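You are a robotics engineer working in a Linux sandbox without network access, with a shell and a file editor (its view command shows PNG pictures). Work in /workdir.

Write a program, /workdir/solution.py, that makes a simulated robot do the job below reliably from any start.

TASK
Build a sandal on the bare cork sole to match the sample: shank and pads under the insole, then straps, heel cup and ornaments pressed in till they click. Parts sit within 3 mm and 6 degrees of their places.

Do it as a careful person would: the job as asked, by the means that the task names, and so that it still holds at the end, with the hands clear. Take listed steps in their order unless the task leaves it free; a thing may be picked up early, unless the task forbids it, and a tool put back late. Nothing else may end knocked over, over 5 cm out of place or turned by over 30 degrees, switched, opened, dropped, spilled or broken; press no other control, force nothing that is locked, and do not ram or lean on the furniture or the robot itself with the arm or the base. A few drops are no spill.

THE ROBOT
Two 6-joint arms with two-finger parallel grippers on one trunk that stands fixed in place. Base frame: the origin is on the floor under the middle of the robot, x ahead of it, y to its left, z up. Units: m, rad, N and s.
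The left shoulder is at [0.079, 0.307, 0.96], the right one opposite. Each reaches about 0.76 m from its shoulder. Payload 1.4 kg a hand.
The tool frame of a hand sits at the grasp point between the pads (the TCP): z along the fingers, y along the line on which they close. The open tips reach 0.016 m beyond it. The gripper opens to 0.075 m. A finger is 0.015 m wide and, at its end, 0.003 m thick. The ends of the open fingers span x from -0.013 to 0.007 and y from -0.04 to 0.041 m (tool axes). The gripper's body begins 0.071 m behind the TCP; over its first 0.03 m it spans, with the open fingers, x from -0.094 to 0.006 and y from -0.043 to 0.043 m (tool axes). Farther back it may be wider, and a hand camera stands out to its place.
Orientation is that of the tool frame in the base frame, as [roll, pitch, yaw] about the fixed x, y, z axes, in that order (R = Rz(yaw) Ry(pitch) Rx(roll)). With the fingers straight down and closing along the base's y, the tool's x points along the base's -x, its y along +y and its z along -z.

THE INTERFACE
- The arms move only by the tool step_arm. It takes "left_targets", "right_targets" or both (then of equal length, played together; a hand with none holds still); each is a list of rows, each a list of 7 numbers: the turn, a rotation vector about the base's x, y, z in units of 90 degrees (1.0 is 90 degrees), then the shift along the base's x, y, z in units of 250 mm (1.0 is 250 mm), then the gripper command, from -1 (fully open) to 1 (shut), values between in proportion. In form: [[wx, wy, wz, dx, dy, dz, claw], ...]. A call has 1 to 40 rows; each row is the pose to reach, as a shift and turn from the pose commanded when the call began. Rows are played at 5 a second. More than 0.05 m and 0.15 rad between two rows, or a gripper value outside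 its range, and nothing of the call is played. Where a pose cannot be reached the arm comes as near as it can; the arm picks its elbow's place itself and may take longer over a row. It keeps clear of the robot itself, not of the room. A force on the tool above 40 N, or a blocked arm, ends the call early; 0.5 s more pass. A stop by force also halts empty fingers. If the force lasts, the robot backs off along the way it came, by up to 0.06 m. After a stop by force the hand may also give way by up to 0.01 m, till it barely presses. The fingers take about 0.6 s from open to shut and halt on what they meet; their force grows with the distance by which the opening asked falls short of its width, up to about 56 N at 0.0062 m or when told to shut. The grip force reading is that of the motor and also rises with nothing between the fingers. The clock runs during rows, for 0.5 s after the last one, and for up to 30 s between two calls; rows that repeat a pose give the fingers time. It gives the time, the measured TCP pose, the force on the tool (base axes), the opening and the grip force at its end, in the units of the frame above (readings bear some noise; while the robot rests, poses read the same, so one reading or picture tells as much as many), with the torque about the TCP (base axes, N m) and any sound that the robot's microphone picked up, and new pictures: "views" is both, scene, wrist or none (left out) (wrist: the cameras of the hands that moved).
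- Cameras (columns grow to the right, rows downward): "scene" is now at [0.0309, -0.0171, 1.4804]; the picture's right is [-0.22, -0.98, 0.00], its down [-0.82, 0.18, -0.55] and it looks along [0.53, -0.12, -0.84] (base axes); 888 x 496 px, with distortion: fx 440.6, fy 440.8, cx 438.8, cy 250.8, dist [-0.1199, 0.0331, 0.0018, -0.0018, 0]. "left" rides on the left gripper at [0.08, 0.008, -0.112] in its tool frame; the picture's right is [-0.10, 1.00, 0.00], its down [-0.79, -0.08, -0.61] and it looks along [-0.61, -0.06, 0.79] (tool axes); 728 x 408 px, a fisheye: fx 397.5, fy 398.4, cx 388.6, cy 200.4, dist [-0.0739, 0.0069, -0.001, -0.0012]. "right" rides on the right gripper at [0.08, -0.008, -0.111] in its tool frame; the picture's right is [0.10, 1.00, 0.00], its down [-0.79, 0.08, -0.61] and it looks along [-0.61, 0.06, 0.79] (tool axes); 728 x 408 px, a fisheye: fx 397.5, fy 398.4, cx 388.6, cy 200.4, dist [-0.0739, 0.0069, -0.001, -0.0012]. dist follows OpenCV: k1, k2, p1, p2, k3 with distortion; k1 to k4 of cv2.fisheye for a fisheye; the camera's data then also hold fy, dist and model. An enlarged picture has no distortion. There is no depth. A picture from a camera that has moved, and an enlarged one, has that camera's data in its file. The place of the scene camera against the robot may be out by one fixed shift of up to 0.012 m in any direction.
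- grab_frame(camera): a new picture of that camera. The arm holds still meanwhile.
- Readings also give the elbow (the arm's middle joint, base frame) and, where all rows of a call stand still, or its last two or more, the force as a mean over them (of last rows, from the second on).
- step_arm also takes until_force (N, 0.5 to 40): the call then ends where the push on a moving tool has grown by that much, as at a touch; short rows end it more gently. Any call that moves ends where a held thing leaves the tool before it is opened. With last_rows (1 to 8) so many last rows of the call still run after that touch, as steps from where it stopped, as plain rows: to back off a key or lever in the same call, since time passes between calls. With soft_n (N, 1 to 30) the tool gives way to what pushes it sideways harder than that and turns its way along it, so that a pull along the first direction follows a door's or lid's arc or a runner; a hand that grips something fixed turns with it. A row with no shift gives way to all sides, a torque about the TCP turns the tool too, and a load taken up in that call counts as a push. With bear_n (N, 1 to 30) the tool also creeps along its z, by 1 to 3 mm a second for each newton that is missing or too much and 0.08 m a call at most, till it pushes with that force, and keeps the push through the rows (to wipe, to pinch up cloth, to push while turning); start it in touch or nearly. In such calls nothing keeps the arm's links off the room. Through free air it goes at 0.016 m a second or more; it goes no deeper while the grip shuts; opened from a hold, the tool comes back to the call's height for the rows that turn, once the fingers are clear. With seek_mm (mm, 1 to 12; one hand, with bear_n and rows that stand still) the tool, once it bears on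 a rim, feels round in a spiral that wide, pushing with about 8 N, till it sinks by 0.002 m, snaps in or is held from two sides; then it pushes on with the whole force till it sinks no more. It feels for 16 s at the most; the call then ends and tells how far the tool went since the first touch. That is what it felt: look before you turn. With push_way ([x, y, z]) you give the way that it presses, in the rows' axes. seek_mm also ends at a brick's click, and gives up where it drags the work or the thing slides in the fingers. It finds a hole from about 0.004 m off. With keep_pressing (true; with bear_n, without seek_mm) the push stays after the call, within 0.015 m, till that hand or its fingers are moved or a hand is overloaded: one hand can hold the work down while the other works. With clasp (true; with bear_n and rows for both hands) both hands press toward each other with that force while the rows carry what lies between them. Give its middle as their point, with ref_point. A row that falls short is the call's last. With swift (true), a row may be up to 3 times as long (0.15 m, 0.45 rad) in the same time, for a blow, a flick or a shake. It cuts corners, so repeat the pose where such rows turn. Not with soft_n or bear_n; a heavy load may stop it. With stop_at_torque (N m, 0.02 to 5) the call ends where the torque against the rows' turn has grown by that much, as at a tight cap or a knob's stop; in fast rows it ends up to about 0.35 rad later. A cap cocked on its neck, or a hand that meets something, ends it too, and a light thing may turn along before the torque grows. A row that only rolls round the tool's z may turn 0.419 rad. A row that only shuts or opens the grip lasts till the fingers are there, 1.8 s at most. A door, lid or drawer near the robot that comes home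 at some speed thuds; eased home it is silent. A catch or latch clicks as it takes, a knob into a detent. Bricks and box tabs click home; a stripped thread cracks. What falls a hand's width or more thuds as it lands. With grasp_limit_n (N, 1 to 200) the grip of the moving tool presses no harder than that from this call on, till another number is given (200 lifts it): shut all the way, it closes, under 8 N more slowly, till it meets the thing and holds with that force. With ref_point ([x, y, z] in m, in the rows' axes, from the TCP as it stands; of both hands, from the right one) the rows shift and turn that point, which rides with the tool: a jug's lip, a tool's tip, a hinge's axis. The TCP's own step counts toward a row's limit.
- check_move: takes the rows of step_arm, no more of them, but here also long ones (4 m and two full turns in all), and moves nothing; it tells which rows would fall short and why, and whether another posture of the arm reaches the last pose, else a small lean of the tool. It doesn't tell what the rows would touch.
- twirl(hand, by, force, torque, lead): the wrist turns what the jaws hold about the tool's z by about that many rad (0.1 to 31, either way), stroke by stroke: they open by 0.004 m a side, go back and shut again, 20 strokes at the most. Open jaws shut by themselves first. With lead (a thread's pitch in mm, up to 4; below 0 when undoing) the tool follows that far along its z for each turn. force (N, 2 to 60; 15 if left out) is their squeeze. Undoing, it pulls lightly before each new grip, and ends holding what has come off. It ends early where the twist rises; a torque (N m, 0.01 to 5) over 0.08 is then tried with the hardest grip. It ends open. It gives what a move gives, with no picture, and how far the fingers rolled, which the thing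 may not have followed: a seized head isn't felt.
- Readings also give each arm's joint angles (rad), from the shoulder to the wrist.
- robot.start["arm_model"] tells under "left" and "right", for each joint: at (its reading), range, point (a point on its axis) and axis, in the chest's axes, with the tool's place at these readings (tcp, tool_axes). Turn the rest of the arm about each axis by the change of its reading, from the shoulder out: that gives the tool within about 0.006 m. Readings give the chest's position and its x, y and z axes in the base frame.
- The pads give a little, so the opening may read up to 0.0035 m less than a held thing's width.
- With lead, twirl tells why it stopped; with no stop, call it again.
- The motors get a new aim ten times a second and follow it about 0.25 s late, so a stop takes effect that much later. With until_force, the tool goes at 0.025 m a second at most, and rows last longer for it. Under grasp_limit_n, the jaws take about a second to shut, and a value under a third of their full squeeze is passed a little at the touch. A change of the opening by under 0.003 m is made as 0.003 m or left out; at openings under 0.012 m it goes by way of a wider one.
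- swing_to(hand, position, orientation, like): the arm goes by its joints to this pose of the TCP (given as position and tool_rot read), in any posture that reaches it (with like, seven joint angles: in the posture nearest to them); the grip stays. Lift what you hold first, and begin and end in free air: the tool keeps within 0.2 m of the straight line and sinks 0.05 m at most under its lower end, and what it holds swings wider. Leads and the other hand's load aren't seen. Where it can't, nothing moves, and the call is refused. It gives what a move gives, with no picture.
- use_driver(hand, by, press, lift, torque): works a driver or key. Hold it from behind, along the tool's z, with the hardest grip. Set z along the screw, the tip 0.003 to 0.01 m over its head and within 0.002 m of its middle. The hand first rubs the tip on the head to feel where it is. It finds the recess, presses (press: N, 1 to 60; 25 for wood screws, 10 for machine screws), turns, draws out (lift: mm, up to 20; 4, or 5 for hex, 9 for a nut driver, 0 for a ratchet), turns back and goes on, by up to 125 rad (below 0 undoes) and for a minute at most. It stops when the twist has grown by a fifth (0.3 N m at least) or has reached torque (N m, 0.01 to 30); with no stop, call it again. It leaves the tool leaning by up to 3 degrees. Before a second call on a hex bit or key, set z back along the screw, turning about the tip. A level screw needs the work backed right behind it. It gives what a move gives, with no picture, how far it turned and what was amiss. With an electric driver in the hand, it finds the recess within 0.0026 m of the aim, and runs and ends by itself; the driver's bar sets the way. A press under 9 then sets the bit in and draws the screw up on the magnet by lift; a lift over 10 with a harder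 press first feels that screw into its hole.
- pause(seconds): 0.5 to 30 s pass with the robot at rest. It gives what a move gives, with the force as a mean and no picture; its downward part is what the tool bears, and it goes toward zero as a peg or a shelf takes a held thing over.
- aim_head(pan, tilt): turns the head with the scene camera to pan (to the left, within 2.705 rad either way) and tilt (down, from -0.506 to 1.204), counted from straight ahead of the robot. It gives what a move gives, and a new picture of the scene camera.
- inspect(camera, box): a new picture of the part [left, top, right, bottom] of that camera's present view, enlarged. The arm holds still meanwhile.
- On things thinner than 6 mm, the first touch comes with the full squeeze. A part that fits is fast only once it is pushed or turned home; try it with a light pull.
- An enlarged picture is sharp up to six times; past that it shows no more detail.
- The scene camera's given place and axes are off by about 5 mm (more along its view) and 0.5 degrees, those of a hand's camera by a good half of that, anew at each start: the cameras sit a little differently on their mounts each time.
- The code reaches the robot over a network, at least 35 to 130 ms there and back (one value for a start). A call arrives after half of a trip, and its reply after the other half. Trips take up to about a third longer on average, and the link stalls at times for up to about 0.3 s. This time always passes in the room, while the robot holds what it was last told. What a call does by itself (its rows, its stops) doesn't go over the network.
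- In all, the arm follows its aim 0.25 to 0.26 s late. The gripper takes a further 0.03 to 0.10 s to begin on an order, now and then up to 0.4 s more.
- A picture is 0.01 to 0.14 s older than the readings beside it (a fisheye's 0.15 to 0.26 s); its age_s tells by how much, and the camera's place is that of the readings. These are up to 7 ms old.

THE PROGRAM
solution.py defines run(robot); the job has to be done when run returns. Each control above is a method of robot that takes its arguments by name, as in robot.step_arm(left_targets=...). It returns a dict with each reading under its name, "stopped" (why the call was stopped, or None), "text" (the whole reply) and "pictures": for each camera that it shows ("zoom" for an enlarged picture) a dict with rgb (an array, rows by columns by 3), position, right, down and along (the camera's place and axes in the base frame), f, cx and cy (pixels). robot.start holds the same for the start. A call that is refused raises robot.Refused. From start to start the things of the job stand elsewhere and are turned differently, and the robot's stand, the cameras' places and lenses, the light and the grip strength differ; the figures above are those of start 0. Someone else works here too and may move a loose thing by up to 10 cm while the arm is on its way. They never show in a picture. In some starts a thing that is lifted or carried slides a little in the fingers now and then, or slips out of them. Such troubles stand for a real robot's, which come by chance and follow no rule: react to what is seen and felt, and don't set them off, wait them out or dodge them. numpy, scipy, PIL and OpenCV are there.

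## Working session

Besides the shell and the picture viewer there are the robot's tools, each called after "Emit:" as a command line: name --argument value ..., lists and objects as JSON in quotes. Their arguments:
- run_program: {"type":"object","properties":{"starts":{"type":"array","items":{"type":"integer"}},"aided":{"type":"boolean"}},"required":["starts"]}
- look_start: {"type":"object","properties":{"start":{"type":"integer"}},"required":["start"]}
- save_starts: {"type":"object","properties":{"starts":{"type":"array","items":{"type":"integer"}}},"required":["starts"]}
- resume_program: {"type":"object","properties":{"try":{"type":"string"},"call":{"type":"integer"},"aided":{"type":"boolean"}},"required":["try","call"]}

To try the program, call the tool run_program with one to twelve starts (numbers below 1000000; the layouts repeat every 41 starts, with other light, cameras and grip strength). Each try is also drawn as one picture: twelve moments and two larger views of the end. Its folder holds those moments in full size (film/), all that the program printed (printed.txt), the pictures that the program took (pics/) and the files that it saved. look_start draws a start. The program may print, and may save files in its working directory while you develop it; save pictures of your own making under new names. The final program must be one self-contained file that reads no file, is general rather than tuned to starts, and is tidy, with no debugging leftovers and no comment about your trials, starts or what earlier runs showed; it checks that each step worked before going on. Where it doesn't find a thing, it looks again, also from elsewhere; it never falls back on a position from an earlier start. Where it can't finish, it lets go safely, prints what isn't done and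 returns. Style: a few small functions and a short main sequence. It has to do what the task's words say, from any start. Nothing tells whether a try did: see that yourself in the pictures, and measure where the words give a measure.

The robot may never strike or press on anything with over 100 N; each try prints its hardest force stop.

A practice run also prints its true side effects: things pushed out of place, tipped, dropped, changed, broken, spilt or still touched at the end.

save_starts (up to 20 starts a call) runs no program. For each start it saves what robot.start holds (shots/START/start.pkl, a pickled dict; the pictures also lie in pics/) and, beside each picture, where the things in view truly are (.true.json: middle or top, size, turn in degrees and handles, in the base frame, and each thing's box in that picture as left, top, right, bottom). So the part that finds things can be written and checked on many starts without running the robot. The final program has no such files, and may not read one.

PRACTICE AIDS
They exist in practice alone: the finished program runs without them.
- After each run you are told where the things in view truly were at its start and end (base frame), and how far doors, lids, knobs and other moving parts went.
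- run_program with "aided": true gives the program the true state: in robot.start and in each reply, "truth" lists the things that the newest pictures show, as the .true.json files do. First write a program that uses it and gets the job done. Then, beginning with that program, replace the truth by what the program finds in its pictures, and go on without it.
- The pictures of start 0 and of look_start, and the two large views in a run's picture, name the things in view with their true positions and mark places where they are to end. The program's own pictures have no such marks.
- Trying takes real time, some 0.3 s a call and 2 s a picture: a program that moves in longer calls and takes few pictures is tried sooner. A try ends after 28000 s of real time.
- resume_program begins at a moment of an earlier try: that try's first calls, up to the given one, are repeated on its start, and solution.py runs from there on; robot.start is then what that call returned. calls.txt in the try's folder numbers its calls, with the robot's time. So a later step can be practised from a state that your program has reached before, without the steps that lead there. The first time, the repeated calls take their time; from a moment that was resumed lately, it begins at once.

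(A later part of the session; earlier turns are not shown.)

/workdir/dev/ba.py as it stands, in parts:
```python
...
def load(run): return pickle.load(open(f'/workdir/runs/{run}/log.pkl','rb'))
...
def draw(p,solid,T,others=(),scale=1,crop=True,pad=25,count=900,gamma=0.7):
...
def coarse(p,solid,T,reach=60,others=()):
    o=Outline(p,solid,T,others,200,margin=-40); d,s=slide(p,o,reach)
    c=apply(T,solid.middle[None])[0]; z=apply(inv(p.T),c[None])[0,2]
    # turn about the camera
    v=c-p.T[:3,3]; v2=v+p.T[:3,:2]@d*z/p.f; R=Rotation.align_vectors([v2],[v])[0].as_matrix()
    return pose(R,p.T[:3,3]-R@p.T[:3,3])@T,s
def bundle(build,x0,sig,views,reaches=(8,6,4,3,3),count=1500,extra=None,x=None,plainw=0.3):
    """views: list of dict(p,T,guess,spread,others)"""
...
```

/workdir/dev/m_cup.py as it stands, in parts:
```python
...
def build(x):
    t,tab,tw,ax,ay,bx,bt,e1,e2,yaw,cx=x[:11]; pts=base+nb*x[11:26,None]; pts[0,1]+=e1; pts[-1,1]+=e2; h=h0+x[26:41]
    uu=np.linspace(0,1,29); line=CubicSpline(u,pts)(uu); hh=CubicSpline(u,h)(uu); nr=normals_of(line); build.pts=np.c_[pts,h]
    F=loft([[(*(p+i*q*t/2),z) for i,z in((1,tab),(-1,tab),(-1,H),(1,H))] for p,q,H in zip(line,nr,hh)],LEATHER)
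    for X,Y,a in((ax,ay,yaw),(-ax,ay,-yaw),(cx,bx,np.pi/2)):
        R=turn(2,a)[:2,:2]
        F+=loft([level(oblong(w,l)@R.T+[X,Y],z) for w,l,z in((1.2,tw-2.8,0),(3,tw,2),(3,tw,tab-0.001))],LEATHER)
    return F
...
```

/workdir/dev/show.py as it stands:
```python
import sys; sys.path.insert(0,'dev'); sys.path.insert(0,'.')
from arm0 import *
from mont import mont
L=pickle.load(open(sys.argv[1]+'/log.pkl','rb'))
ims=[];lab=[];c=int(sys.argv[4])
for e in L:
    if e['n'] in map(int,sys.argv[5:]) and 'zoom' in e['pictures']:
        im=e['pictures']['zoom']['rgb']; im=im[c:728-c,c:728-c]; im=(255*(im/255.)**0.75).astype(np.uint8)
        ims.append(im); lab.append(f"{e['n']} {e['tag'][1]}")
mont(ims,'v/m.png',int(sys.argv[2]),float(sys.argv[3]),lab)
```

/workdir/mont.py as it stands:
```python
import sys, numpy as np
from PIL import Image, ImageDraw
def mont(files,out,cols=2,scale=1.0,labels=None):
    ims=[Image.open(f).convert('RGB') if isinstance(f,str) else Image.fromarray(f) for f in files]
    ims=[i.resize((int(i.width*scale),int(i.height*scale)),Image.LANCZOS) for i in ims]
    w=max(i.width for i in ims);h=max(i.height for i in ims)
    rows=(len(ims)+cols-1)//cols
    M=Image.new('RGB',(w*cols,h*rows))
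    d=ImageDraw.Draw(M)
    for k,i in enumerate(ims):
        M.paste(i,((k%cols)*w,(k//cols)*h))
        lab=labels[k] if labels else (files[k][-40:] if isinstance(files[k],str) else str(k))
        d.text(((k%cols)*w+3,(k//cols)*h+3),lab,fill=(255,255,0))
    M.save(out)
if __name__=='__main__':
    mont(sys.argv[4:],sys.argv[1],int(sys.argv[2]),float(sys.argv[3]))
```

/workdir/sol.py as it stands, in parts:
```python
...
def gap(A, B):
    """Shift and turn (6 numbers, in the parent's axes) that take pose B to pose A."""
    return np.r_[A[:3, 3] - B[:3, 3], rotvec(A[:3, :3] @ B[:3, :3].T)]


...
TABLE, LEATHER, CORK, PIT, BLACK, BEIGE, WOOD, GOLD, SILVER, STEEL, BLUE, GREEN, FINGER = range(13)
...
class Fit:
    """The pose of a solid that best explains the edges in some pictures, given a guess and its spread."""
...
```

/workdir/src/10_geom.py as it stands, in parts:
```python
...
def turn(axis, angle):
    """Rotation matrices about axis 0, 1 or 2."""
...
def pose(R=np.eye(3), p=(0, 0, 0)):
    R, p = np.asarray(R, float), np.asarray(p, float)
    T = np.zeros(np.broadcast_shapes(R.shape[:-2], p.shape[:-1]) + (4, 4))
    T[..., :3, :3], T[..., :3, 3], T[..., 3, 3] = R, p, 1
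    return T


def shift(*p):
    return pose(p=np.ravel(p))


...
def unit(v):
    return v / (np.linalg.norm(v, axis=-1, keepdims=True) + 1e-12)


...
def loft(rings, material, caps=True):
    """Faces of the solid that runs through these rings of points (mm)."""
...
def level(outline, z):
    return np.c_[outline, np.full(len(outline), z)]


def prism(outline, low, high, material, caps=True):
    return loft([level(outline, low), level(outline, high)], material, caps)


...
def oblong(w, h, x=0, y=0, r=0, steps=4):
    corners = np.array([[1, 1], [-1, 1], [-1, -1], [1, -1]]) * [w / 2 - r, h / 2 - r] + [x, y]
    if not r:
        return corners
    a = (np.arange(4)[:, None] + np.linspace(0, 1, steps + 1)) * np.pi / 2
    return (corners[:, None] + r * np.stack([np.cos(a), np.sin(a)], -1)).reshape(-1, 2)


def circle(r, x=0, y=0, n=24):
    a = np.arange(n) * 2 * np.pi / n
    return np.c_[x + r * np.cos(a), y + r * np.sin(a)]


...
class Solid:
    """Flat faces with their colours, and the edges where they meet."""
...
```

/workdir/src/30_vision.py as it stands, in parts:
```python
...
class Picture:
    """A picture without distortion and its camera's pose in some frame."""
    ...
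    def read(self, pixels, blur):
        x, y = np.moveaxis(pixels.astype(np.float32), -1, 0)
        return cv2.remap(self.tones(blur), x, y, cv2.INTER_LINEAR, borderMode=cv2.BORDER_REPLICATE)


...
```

View /workdir/v/a.png

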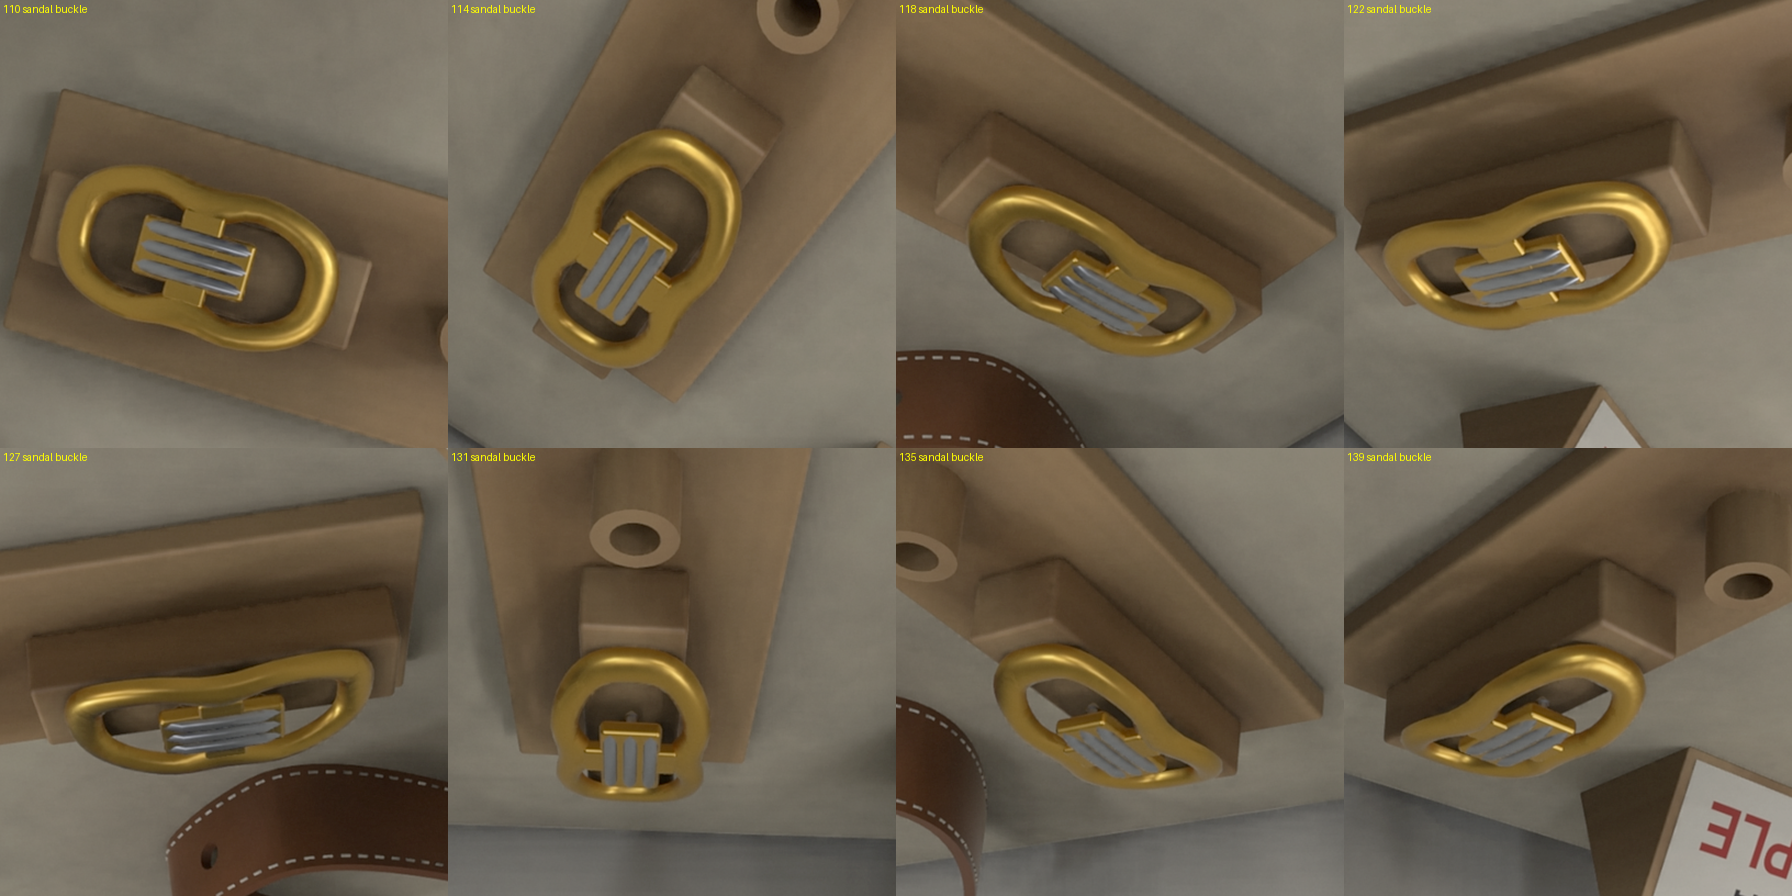

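View /workdir/v/m.png

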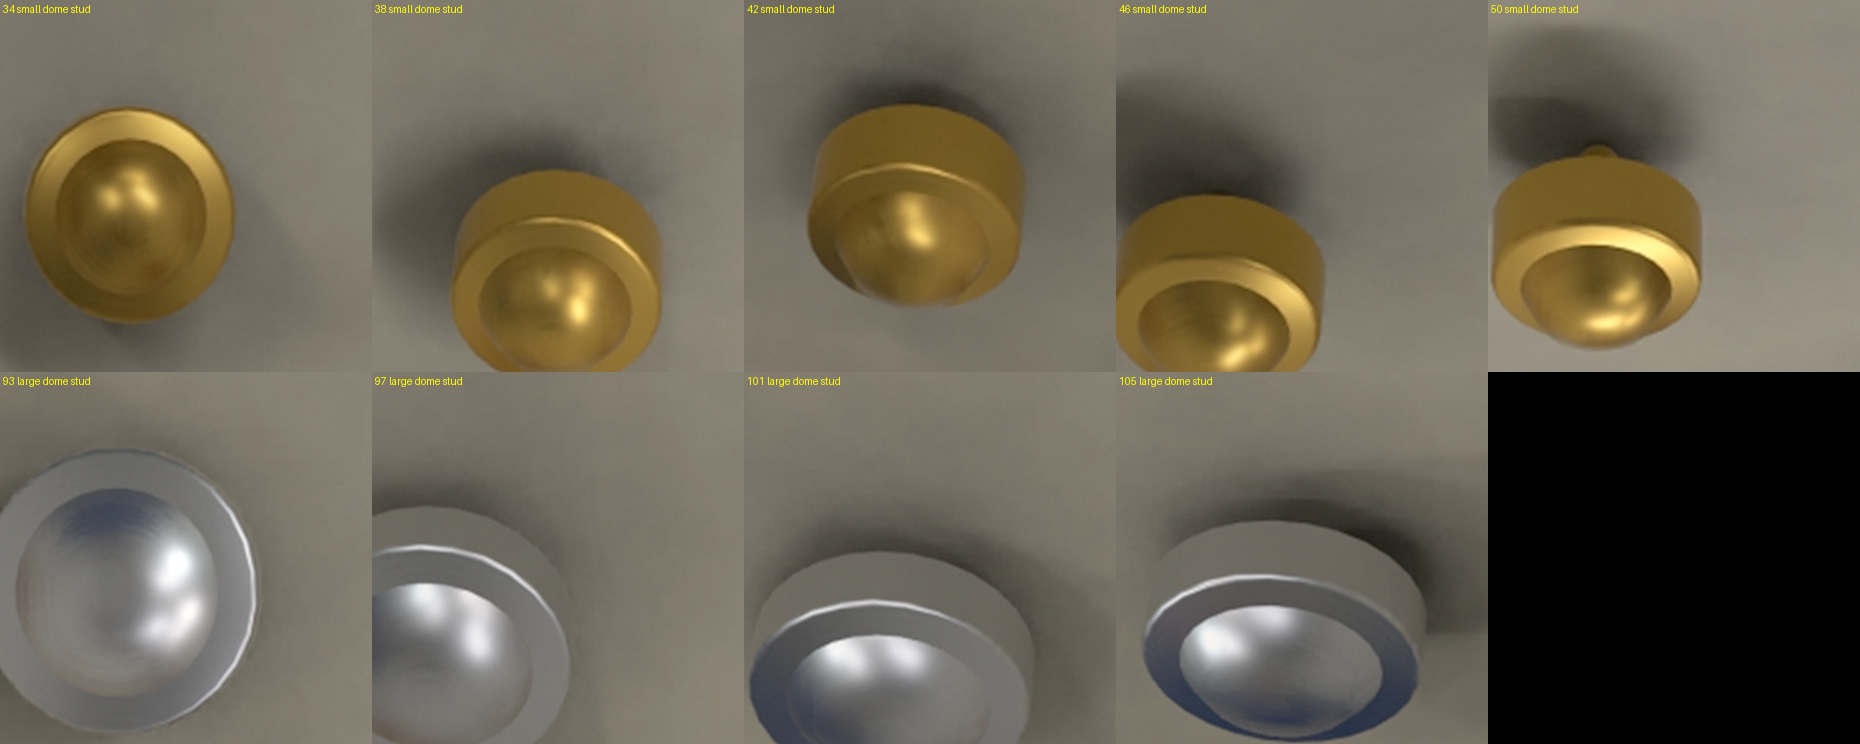

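```bash
cd /workdir && cat > dev/m_orn.py <<'E'
from ba import *
from scipy.interpolate import CubicSpline
def lathe(prof,mat,n=20,x=0,y=0): return loft([level(circle(r,x,y,n),z) for r,z in prof],mat)
def stud(x,mat):
    R,z0,z1,r2,z2,top,rp=x; a=np.radians([0,25,50,72]); 
    return lathe([(rp*.6,0),(rp,1.2),(rp,z0-.001)],mat,10)+lathe([(R,z0),(R,z1)]+[(r2*np.cos(t),z2+(top-z2)*np.sin(t)/np.sin(a[-1])) for t in a],mat,24)
q=np.array([(25.5,0),(24.3,5.3),(20.5,9.7),(14.5,12),(7,11.3),(0,10.3)])
def buckle(x):
    rw,rh,z0,k,pw,pl,pz0,pz1,bw,bz=x[:10]; h=q+np.c_[x[10:16],x[16:22]]; h[0,1]=0;h[-1,0]=0
    c=np.r_[h[:-1],h[:0:-1]*[-1,1],-h[:-1],h[:0:-1]*[1,-1]]; buckle.h=h
    line=CubicSpline(np.arange(21),np.r_[c,c[:1]],bc_type='periodic')(np.arange(30)/1.5); n=unit(np.roll(line,-1,0)-np.roll(line,1,0))[:,::-1]*[1,-1]
    a=np.arange(8)*np.pi/4
    rings=[[(*(p+m*rw*np.cos(t)),z0+rh*np.sin(t)-k*((p+m*rw*np.cos(t))[0]/25)**2) for t in a] for p,m in zip(line,n)]
    F=loft(rings+rings[:1],GOLD,False)
    F+=prism(oblong(pl,pw),pz0,pz1,GOLD)+prism(oblong(bw,18),pz0+.1,bz,GOLD)
    return F
def stand(x):
    l,w,h,bl,bw,bx,H,s1,r1,s2,r2=x
    return prism(oblong(w,l),0,h,WOOD)+prism(oblong(bw,bl,0,bx),h+.001,H,WOOD)+prism(circle(r1,0,s1,12),h+.001,H,WOOD)+prism(circle(r2,0,s2,12),h+.001,H,WOOD)
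def run(name,build,x0,sig,T0,others=(),reaches=(24,16,16,12,12,8,8,6,6,4,3,3),r0=80,extra=None):
    S=Solid(build(np.array(x0,float))); views=[]
    for e in L:
        if e['tag'] and e['tag'][0]=='zoom' and e['tag'][1]==name:
            p=Picture(e['pictures']['zoom']); T,s=coarse(p,S,T0,r0); sp=[.006]*3+[.03]*3
            f=Fit([(p,())],S,T0,sp,(24,16,12,8,6,4,3),T); print(e['n'],round(s,2),round(f.quality,2),gap(f.T,T0)*[1e3,1e3,1e3,57,57,57])
            views.append(dict(p=p,T=f.T,guess=T0,spread=sp,n=e['n']))
    x,sd=bundle(build,x0,sig,views,reaches,extra=extra); print(x);print(sd); S=Solid(build(x)); print(S.low,S.high)
    return x,S,views
L=load('008_start1')
if __name__=='__main__':
    x,S,views=run('small dome stud',lambda x:stud(x,GOLD),[7,4.5,10,4.8,11,14,2],[.01,1,1,1,1,.1,.3],shift(0.367,-0.228,0.74),r0=160)
    ims=[draw(v['p'],S,v['T'],scale=360,count=300) for v in views]
    x,S,views=run('large dome stud',lambda x:stud(x,SILVER),[11,x[1],x[2],8,x[4],14,2.9],[.01,.3,1,1,1,.1,.3],shift(0.514,-0.439,0.74),r0=160)
    ims+=[draw(v['p'],S,v['T'],scale=360,count=300) for v in views]+[ims[0]*0]
    x,S,views=run('sandal buckle',buckle,[2.5,2.2,6,3.5,12,20,5,8,8,7.5]+[0]*12,[.5,.5,.05,1,1,1,1,1,1,1,.1]+[1]*11,pose(turn(2,np.radians(178)),[0.601,-0.367,0.758]))
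    print(buckle.h.round(2).tolist()); pickle.dump((x,[(v['n'],v['T']) for v in views]),open(f'/workdir/dev/buckle.pkl','wb'))
    ims+=[draw(v['p'],S,v['T'],scale=360,count=400) for v in views]
    mont(ims,'/workdir/v/m.png',5,1)
E
python3 dev/m_orn.py | grep -v '^reach'; python3 - <<'E'
import json
for s in range(30):
    t={x['name']:x for x in json.load(open(f'/workdir/shots/{s}/pics/000_scene.true.json'))['things']}
    print(s,[(n[:5],t[n]['foot_top_z'],t[n]['tilt']) for n in('small dome stud','large dome stud','sandal buckle','shoe shank','leather insole') if n in t])
E
```

```text
34 0.63 0.92 [-1.075 -3.567 -4.328 -0.351 -3.424  0.171]
38 0.6 0.91 [ 6.876  0.17  -1.442  1.078  1.031  0.012]
42 0.61 0.83 [ 0.842 -2.797 -2.739  2.069  0.027  0.799]
46 0.63 0.84 [ 8.713  3.445  1.507 -0.085 -0.08   0.174]
50 0.64 0.82 [ 5.184  5.454 -0.431 -1.152 -0.681 -0.381]
[0.93 0.91 0.91 0.85 0.91]
[ 7.     5.281 10.404  5.105 11.081 13.909  1.676]
[0.01  0.096 0.094 0.016 0.101 0.087 0.137]
[-0.007 -0.007  0.   ] [0.007 0.007 0.014]
93 0.59 0.98 [ 6.605 -0.218 -3.583  0.25  -4.426  0.71 ]
97 0.43 0.71 [ 6.586 -9.746  0.335  0.246 -2.061  0.117]
101 0.46 0.84 [ 3.604 -9.391  0.661 -0.308 -2.273  0.01 ]
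105 0.57 0.84 [-1.555 -8.02  -1.334 -0.54  -1.463  0.066]
[0.98 0.89 0.93 0.89]
[10.998  5.112 10.66   8.011 10.837 14.017  2.9  ]
[0.01  0.157 0.154 0.02  0.166 0.095 0.3  ]
[-0.011 -0.011  0.   ] [0.011 0.011 0.014]
110 0.42 0.43 [ 5.195  3.755 -1.61   0.896 -0.386  0.509]
114 0.4 0.43 [ 4.288 -5.188  5.345 -0.483  1.507 -0.415]
118 0.46 0.56 [ 1.319 -7.864  3.057 -0.819  0.034 -1.245]
122 0.49 0.5 [ 8.119 -2.832  2.929  1.29  -1.12   0.471]
127 0.49 0.53 [-0.794 -5.708 -0.224 -0.763 -1.295 -0.011]
131 0.46 0.6 [ 1.724 -6.822  7.856  0.753 -0.16   0.733]
135 0.49 0.59 [-0.265 -1.468  6.752  0.573 -0.086 -1.989]
139 0.51 0.62 [ 6.313 -6.146  4.845  0.535 -0.791  1.098]
[0.66 0.64 0.72 0.74 0.7  0.71 0.79 0.78]
[ 2.749  1.942  6.001  3.977 11.033 21.901  5.345  7.69   8.652  7.463 -0.072  0.322  0.041 -0.266  0.955  0.     0.     0.121 -0.517 -0.667  0.34   0.278]
[0.015 0.018 0.05  0.032 0.074 0.101 0.06  0.063 0.079 0.077 0.09  0.109 0.129 0.19  0.183 1.    1.    0.087 0.074 0.062 0.054 0.051]
[-0.028 -0.014 -0.   ] [0.028 0.014 0.008]
[[25.43, 0.0], [24.62, 5.42], [20.54, 9.18], [14.23, 11.33], [7.95, 11.64], [0.0, 10.58]]
0 [('small', [0.74, 0.754], 0), ('large', [0.74, 0.754], 0), ('sanda', [0.758, 0.767], 0), ('shoe ', [0.752, 0.758], 0), ('leath', [0.754, 0.758], 0)]
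1 [('small', [0.74, 0.754], 0), ('large', [0.74, 0.754], 0), ('sanda', [0.758, 0.767], 0), ('shoe ', [0.752, 0.758], 0), ('leath', [0.754, 0.758], 0)]
2 [('small', [0.74, 0.754], 0), ('large', [0.74, 0.754], 0), ('sanda', [0.758, 0.767], 0), ('shoe ', [0.752, 0.758], 0), ('leath', [0.754, 0.758], 0)]
3 [('small', [0.74, 0.754], 0), ('large', [0.74, 0.754], 0), ('sanda', [0.758, 0.767], 0), ('shoe ', [0.752, 0.758], 0), ('leath', [0.754, 0.758], 0)]
4 [('small', [0.74, 0.754], 0), ('large', [0.74, 0.754], 0), ('sanda', [0.758, 0.767], 0), ('shoe ', [0.752, 0.758], 0), ('leath', [0.754, 0.758], 0)]
5 [('small', [0.74, 0.754], 0), ('large', [0.74, 0.754], 0), ('sanda', [0.758, 0.767], 0), ('shoe ', [0.752, 0.758], 0), ('leath', [0.754, 0.758], 0)]
6 [('small', [0.74, 0.754], 0), ('large', [0.74, 0.754], 0), ('sanda', [0.758, 0.767], 0), ('shoe ', [0.752, 0.758], 0), ('leath', [0.754, 0.758], 0)]
7 [('small', [0.74, 0.754], 0), ('large', [0.74, 0.754], 0), ('sanda', [0.758, 0.767], 0), ('shoe ', [0.752, 0.758], 0), ('leath', [0.754, 0.758], 0)]
8 [('small', [0.74, 0.754], 0), ('large', [0.74, 0.754], 0), ('sanda', [0.758, 0.767], 0), ('shoe ', [0.752, 0.758], 0), ('leath', [0.754, 0.758], 0)]
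9 [('small', [0.74, 0.754], 0), ('large', [0.74, 0.754], 0), ('sanda', [0.758, 0.767], 0), ('shoe ', [0.752, 0.758], 0), ('leath', [0.754, 0.758], 0)]
10 [('small', [0.74, 0.754], 0), ('large', [0.74, 0.754], 0), ('sanda', [0.758, 0.767], 0), ('shoe ', [0.752, 0.758], 0), ('leath', [0.754, 0.758], 0)]
11 [('small', [0.74, 0.754], 0), ('large', [0.74, 0.754], 0), ('sanda', [0.758, 0.767], 0), ('shoe ', [0.752, 0.758], 0), ('leath', [0.754, 0.758], 0)]
12 [('large', [0.74, 0.754], 0), ('shoe ', [0.752, 0.758], 0), ('leath', [0.754, 0.758], 0)]
13 [('small', [0.74, 0.754], 0), ('large', [0.74, 0.754], 0), ('sanda', [0.758, 0.767], 0), ('shoe ', [0.752, 0.758], 0), ('leath', [0.754, 0.758], 0)]
14 [('small', [0.74, 0.754], 0), ('large', [0.74, 0.754], 0), ('sanda', [0.758, 0.767], 0), ('shoe ', [0.752, 0.758], 0), ('leath', [0.754, 0.758], 0)]
15 [('small', [0.74, 0.754], 0), ('large', [0.74, 0.754], 0), ('sanda', [0.758, 0.767], 0), ('shoe ', [0.752, 0.758], 0), ('leath', [0.754, 0.758], 0)]
16 [('small', [0.74, 0.754], 0), ('large', [0.74, 0.754], 0), ('sanda', [0.758, 0.767], 0), ('shoe ', [0.752, 0.758], 0), ('leath', [0.754, 0.758], 0)]
17 [('small', [0.74, 0.754], 0), ('large', [0.74, 0.754], 0), ('sanda', [0.758, 0.767], 0), ('shoe ', [0.752, 0.758], 0), ('leath', [0.754, 0.758], 0)]
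18 [('small', [0.74, 0.754], 0), ('large', [0.74, 0.754], 0), ('sanda', [0.758, 0.767], 0), ('shoe ', [0.752, 0.758], 0), ('leath', [0.754, 0.758], 0)]
19 [('small', [0.74, 0.754], 0), ('large', [0.74, 0.754], 0), ('sanda', [0.758, 0.767], 0), ('shoe ', [0.752, 0.758], 0), ('leath', [0.754, 0.758], 0)]
20 [('small', [0.74, 0.754], 0), ('large', [0.74, 0.754], 0), ('sanda', [0.758, 0.767], 0), ('shoe ', [0.752, 0.758], 0), ('leath', [0.754, 0.758], 0)]
21 [('small', [0.74, 0.754], 0), ('large', [0.74, 0.754], 0), ('sanda', [0.758, 0.767], 0), ('shoe ', [0.752, 0.758], 0), ('leath', [0.754, 0.758], 0)]
22 [('small', [0.74, 0.754], 0), ('large', [0.74, 0.754], 0), ('sanda', [0.758, 0.767], 0), ('shoe ', [0.752, 0.758], 0), ('leath', [0.754, 0.758], 0)]
23 [('small', [0.74, 0.754], 0), ('large', [0.74, 0.754], 0), ('sanda', [0.758, 0.767], 0), ('shoe ', [0.752, 0.758], 0), ('leath', [0.754, 0.758], 0)]
24 [('small', [0.74, 0.754], 0), ('large', [0.74, 0.754], 0), ('sanda', [0.758, 0.767], 0), ('shoe ', [0.752, 0.758], 0), ('leath', [0.754, 0.758], 0)]
25 [('small', [0.74, 0.754], 0), ('large', [0.74, 0.754], 0), ('sanda', [0.758, 0.767], 0), ('shoe ', [0.752, 0.758], 0), ('leath', [0.754, 0.758], 0)]
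26 [('small', [0.74, 0.754], 0), ('large', [0.74, 0.754], 0), ('sanda', [0.758, 0.767], 0), ('shoe ', [0.752, 0.758], 0), ('leath', [0.754, 0.758], 0)]
27 [('small', [0.74, 0.754], 0), ('large', [0.74, 0.754], 0), ('sanda', [0.758, 0.767], 0), ('shoe ', [0.752, 0.758], 0), ('leath', [0.754, 0.758], 0)]
28 [('small', [0.74, 0.754], 0), ('large', [0.74, 0.754], 0), ('sanda', [0.758, 0.767], 0), ('shoe ', [0.752, 0.758], 0), ('leath', [0.754, 0.758], 0)]
29 [('small', [0.74, 0.754], 0), ('large', [0.74, 0.754], 0), ('sanda', [0.758, 0.767], 0), ('shoe ', [0.752, 0.758], 0), ('leath', [0.754, 0.758], 0)]
```

View /workdir/v/m.png

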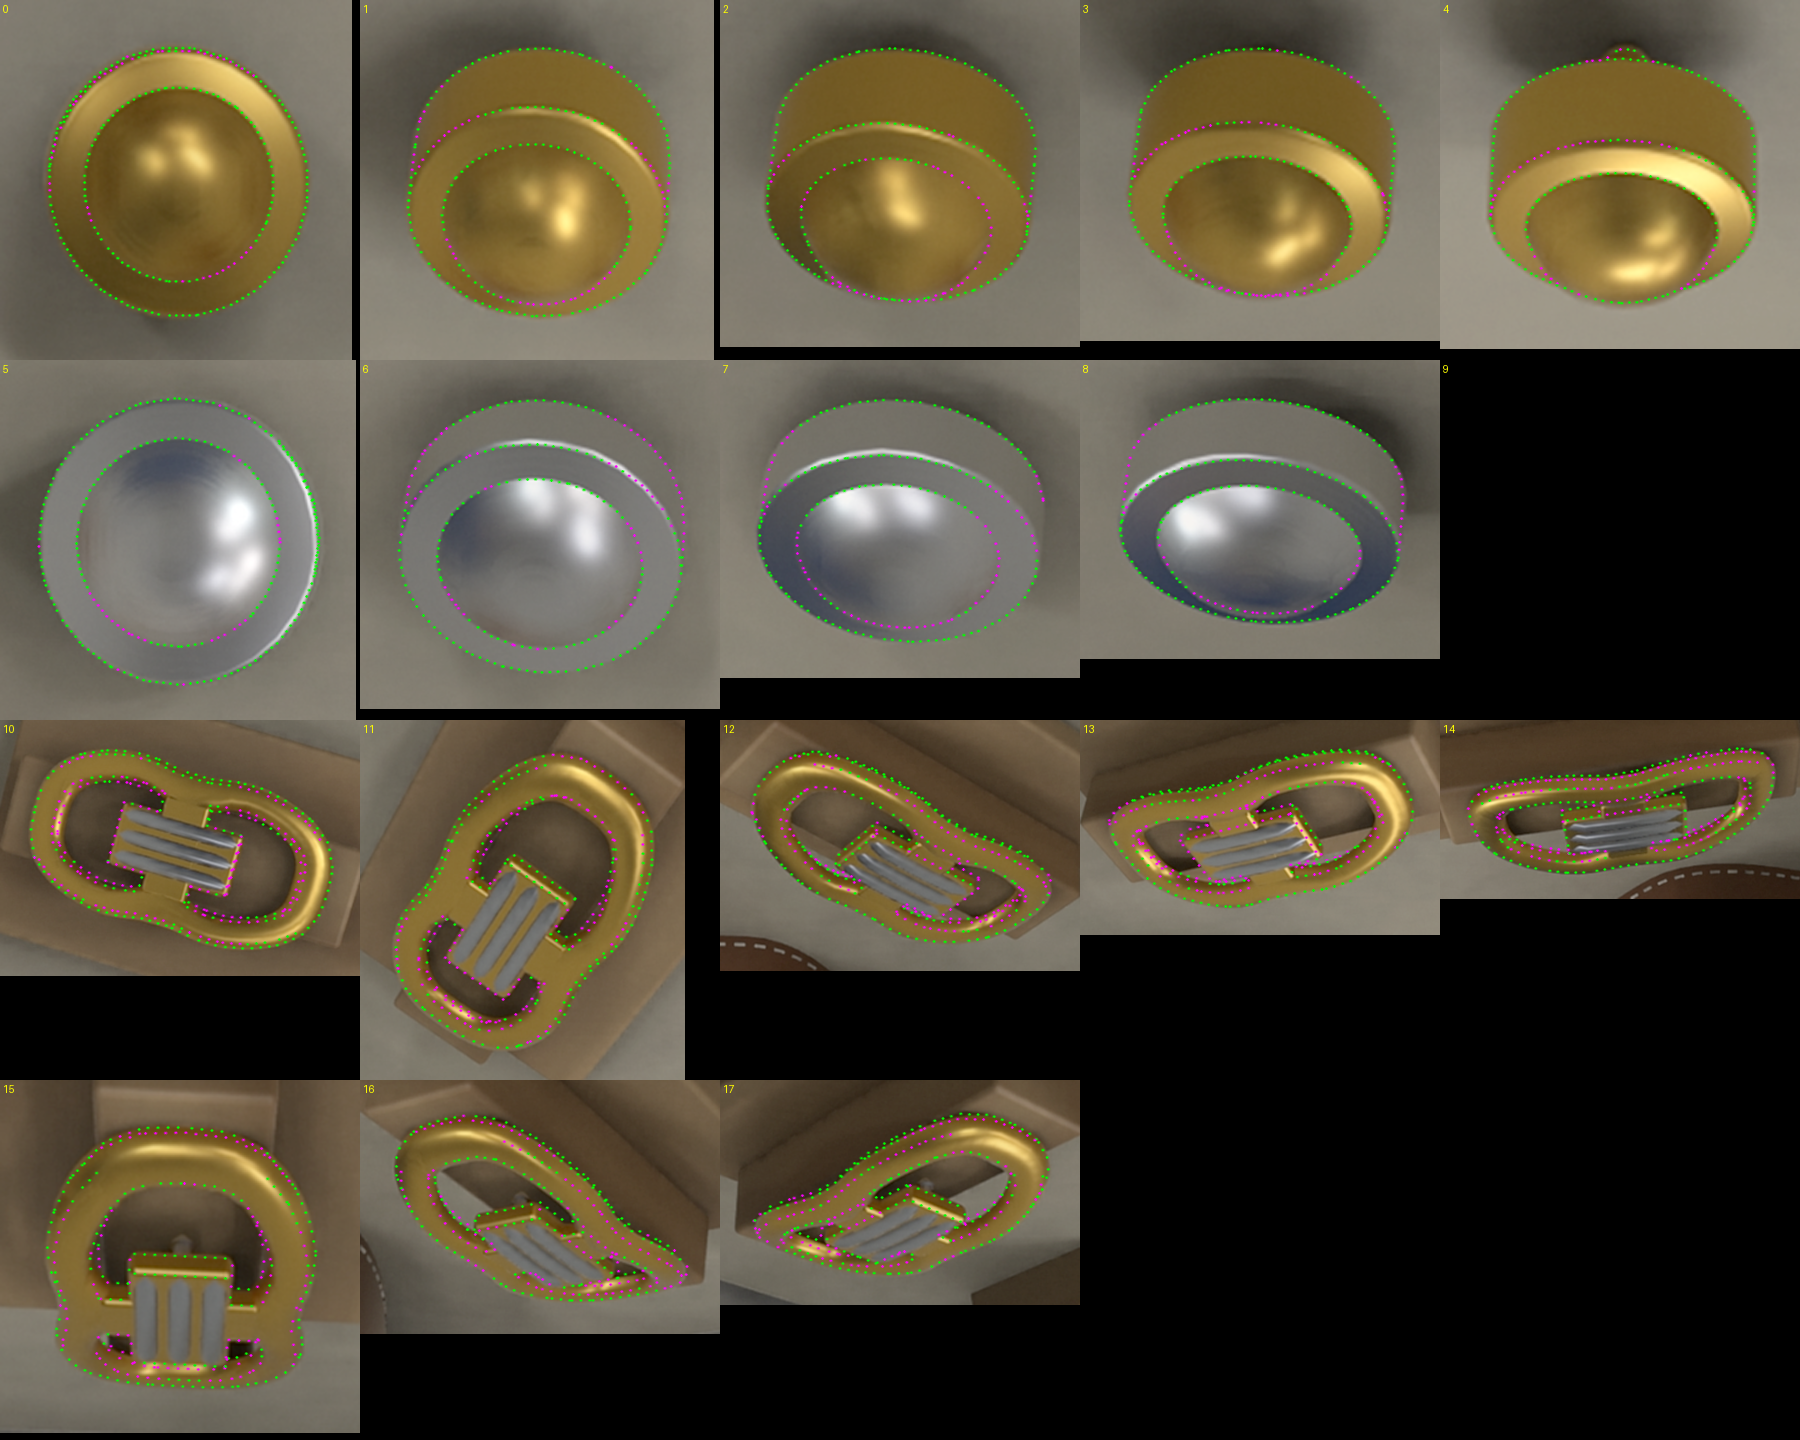

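```bash
cd /workdir && python3 - <<'E'
s=open('dev/m_orn.py').read()
s=s.replace("a=np.arange(8)*np.pi/4","a=np.arange(14)*np.pi/7").replace("F+=prism(oblong(pl,pw),pz0,pz1,GOLD)+prism(oblong(bw,18),pz0+.1,bz,GOLD)","F+=prism(oblong(pl,pw),pz0,pz1,GOLD)+prism(oblong(bw,18),pz0+.1,bz,GOLD)\n    for sx in(-1,1): F+=lathe([(.3,x[23]),(x[24],x[23]+1.3),(1,x[23]+2),(1,pz0-.01)],STEEL,8,sx*x[22])")
open('dev/m_orn.py','w').write(s)
E
cat > dev/t1.py <<'E'
from m_orn import *
x,S,views=run('sandal buckle',buckle,[2.5,2.3,6,3.7,12.5,22,5.3,8,8.5,7.5]+[0]*12+[7,0,1.4],[.5,.5,.05,1,1,1,1,1,1,1,.1]+[1]*11+[.3,.5,.2],pose(turn(2,np.radians(178)),[0.601,-0.367,0.758]),reaches=(12,12,8,8,6,6,4,4,3,3))
print(buckle.h.round(2).tolist()); pickle.dump((x,[(v['n'],v['T']) for v in views]),open(f'/workdir/dev/buckle.pkl','wb'))
mont([draw(v['p'],S,v['T'],scale=600,count=500,gamma=0.5) for v in [views[i] for i in (0,1,4,5,6,7)]],'/workdir/v/a.png',3,1)
E
python3 dev/t1.py | tail -8; python3 dev/show.py runs/008_start1 5 0.52 30 $(seq 158 209)
```

```text
reach 4 inl/rms [0.743 0.368] dx 0.072
reach 3 inl/rms [0.782 0.294] dx 0.065
reach 3 inl/rms [0.783 0.294] dx 0.073
[0.74 0.84 0.72 0.73 0.81 0.79 0.81 0.83]
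[ 2.525  2.028  5.999  4.002 11.123 21.927  5.373  7.699  8.691  7.48  -0.027  0.464  0.353 -0.338  1.028  0.     0.    -0.125 -0.62  -0.551  0.463  0.412  6.851  0.368  1.382]
[0.015 0.018 0.05  0.032 0.074 0.094 0.061 0.064 0.076 0.071 0.086 0.103 0.131 0.186 0.186 1.    1.    0.089 0.079 0.062 0.052 0.051 0.101 0.117 0.115]
[-0.028 -0.014 -0.   ] [0.028 0.014 0.008]
[[25.47, 0.0], [24.76, 5.18], [20.85, 9.08], [14.16, 11.45], [8.03, 11.76], [0.0, 10.71]]
```

View /workdir/v/a.png

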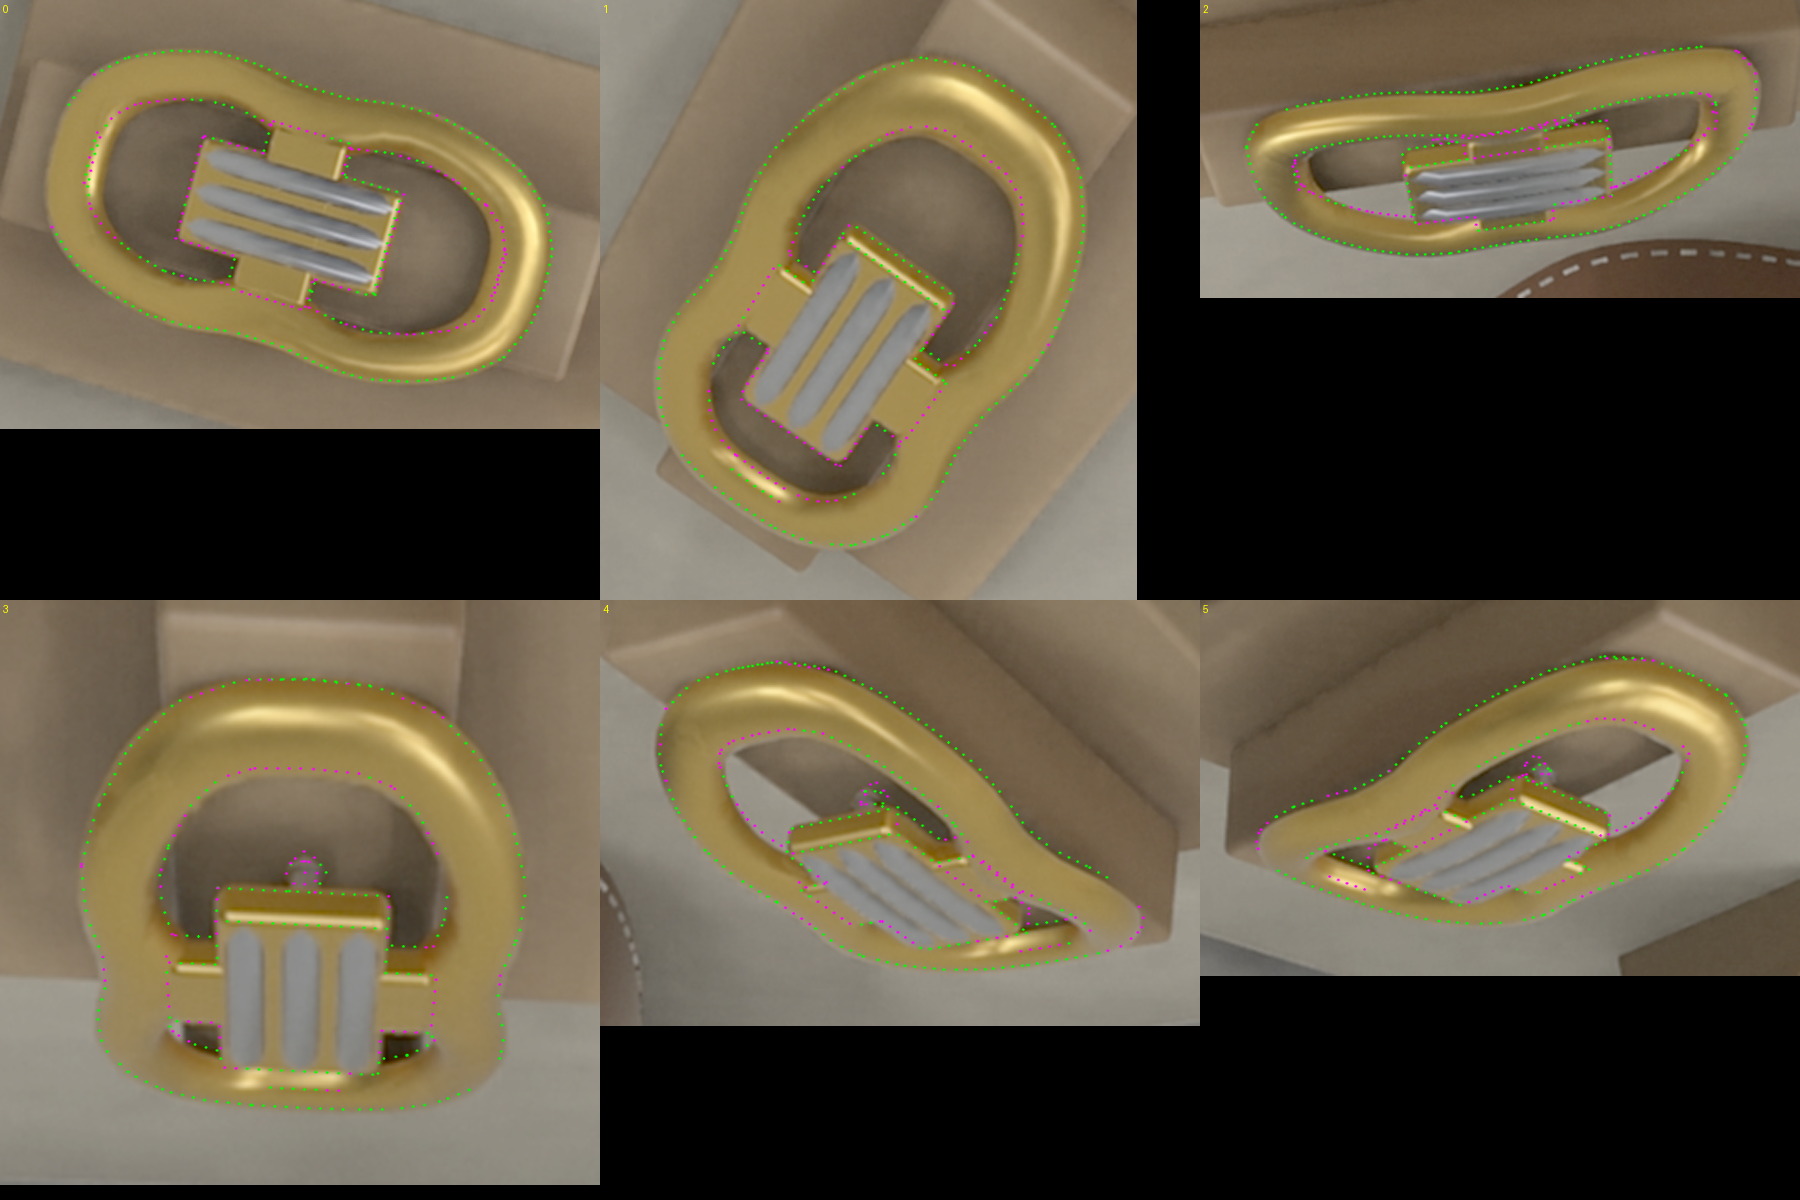

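View /workdir/v/m.png

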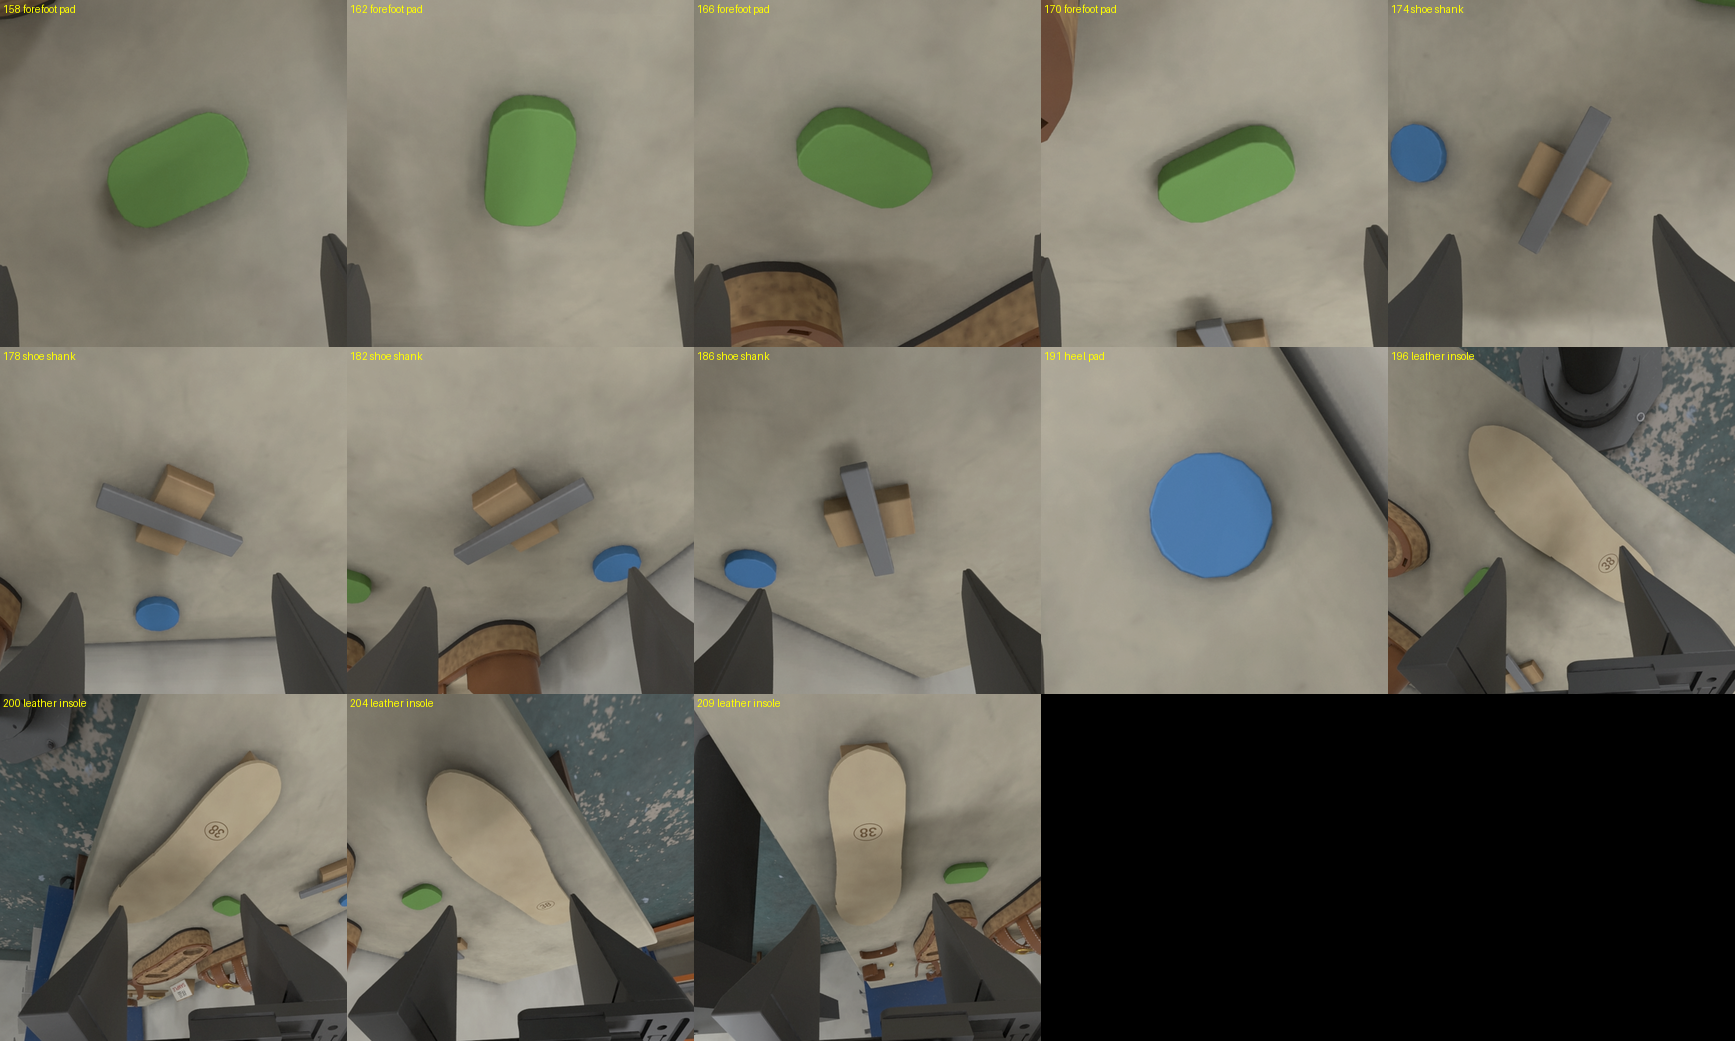

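```bash
cd /workdir && python3 - <<'E'
import sys; sys.path.insert(0,'dev')
from ba import *
L=load('010_start1'); ims=[];lab=[]
for e in L:
    if e['tag'] and e['tag'][:2]==('zoom','own'): print(e['n'],e['right_width'])
seen=set()
for e in L:
    if e['tag'] and e['tag'][:2]==('zoom','own') and round(e['right_width'],2) not in seen:
        seen.add(round(e['right_width'],2)); ims.append((255*(e['pictures']['zoom']['rgb']/255.)**0.5).astype(np.uint8)); lab.append(str(e['n']))
e=[e for e in load('008_start1') if e['n']==204][0]; ims.append((255*(e['pictures']['zoom']['rgb']/255.)**0.5).astype(np.uint8)); lab.append('204')
mont(ims,'v/m.png',2,1.1,lab)
E
```

```text
8 0.075
12 0.075
16 0.075
21 0.038
25 0.038
29 0.038
34 0.0
38 0.0
42 0.0
```

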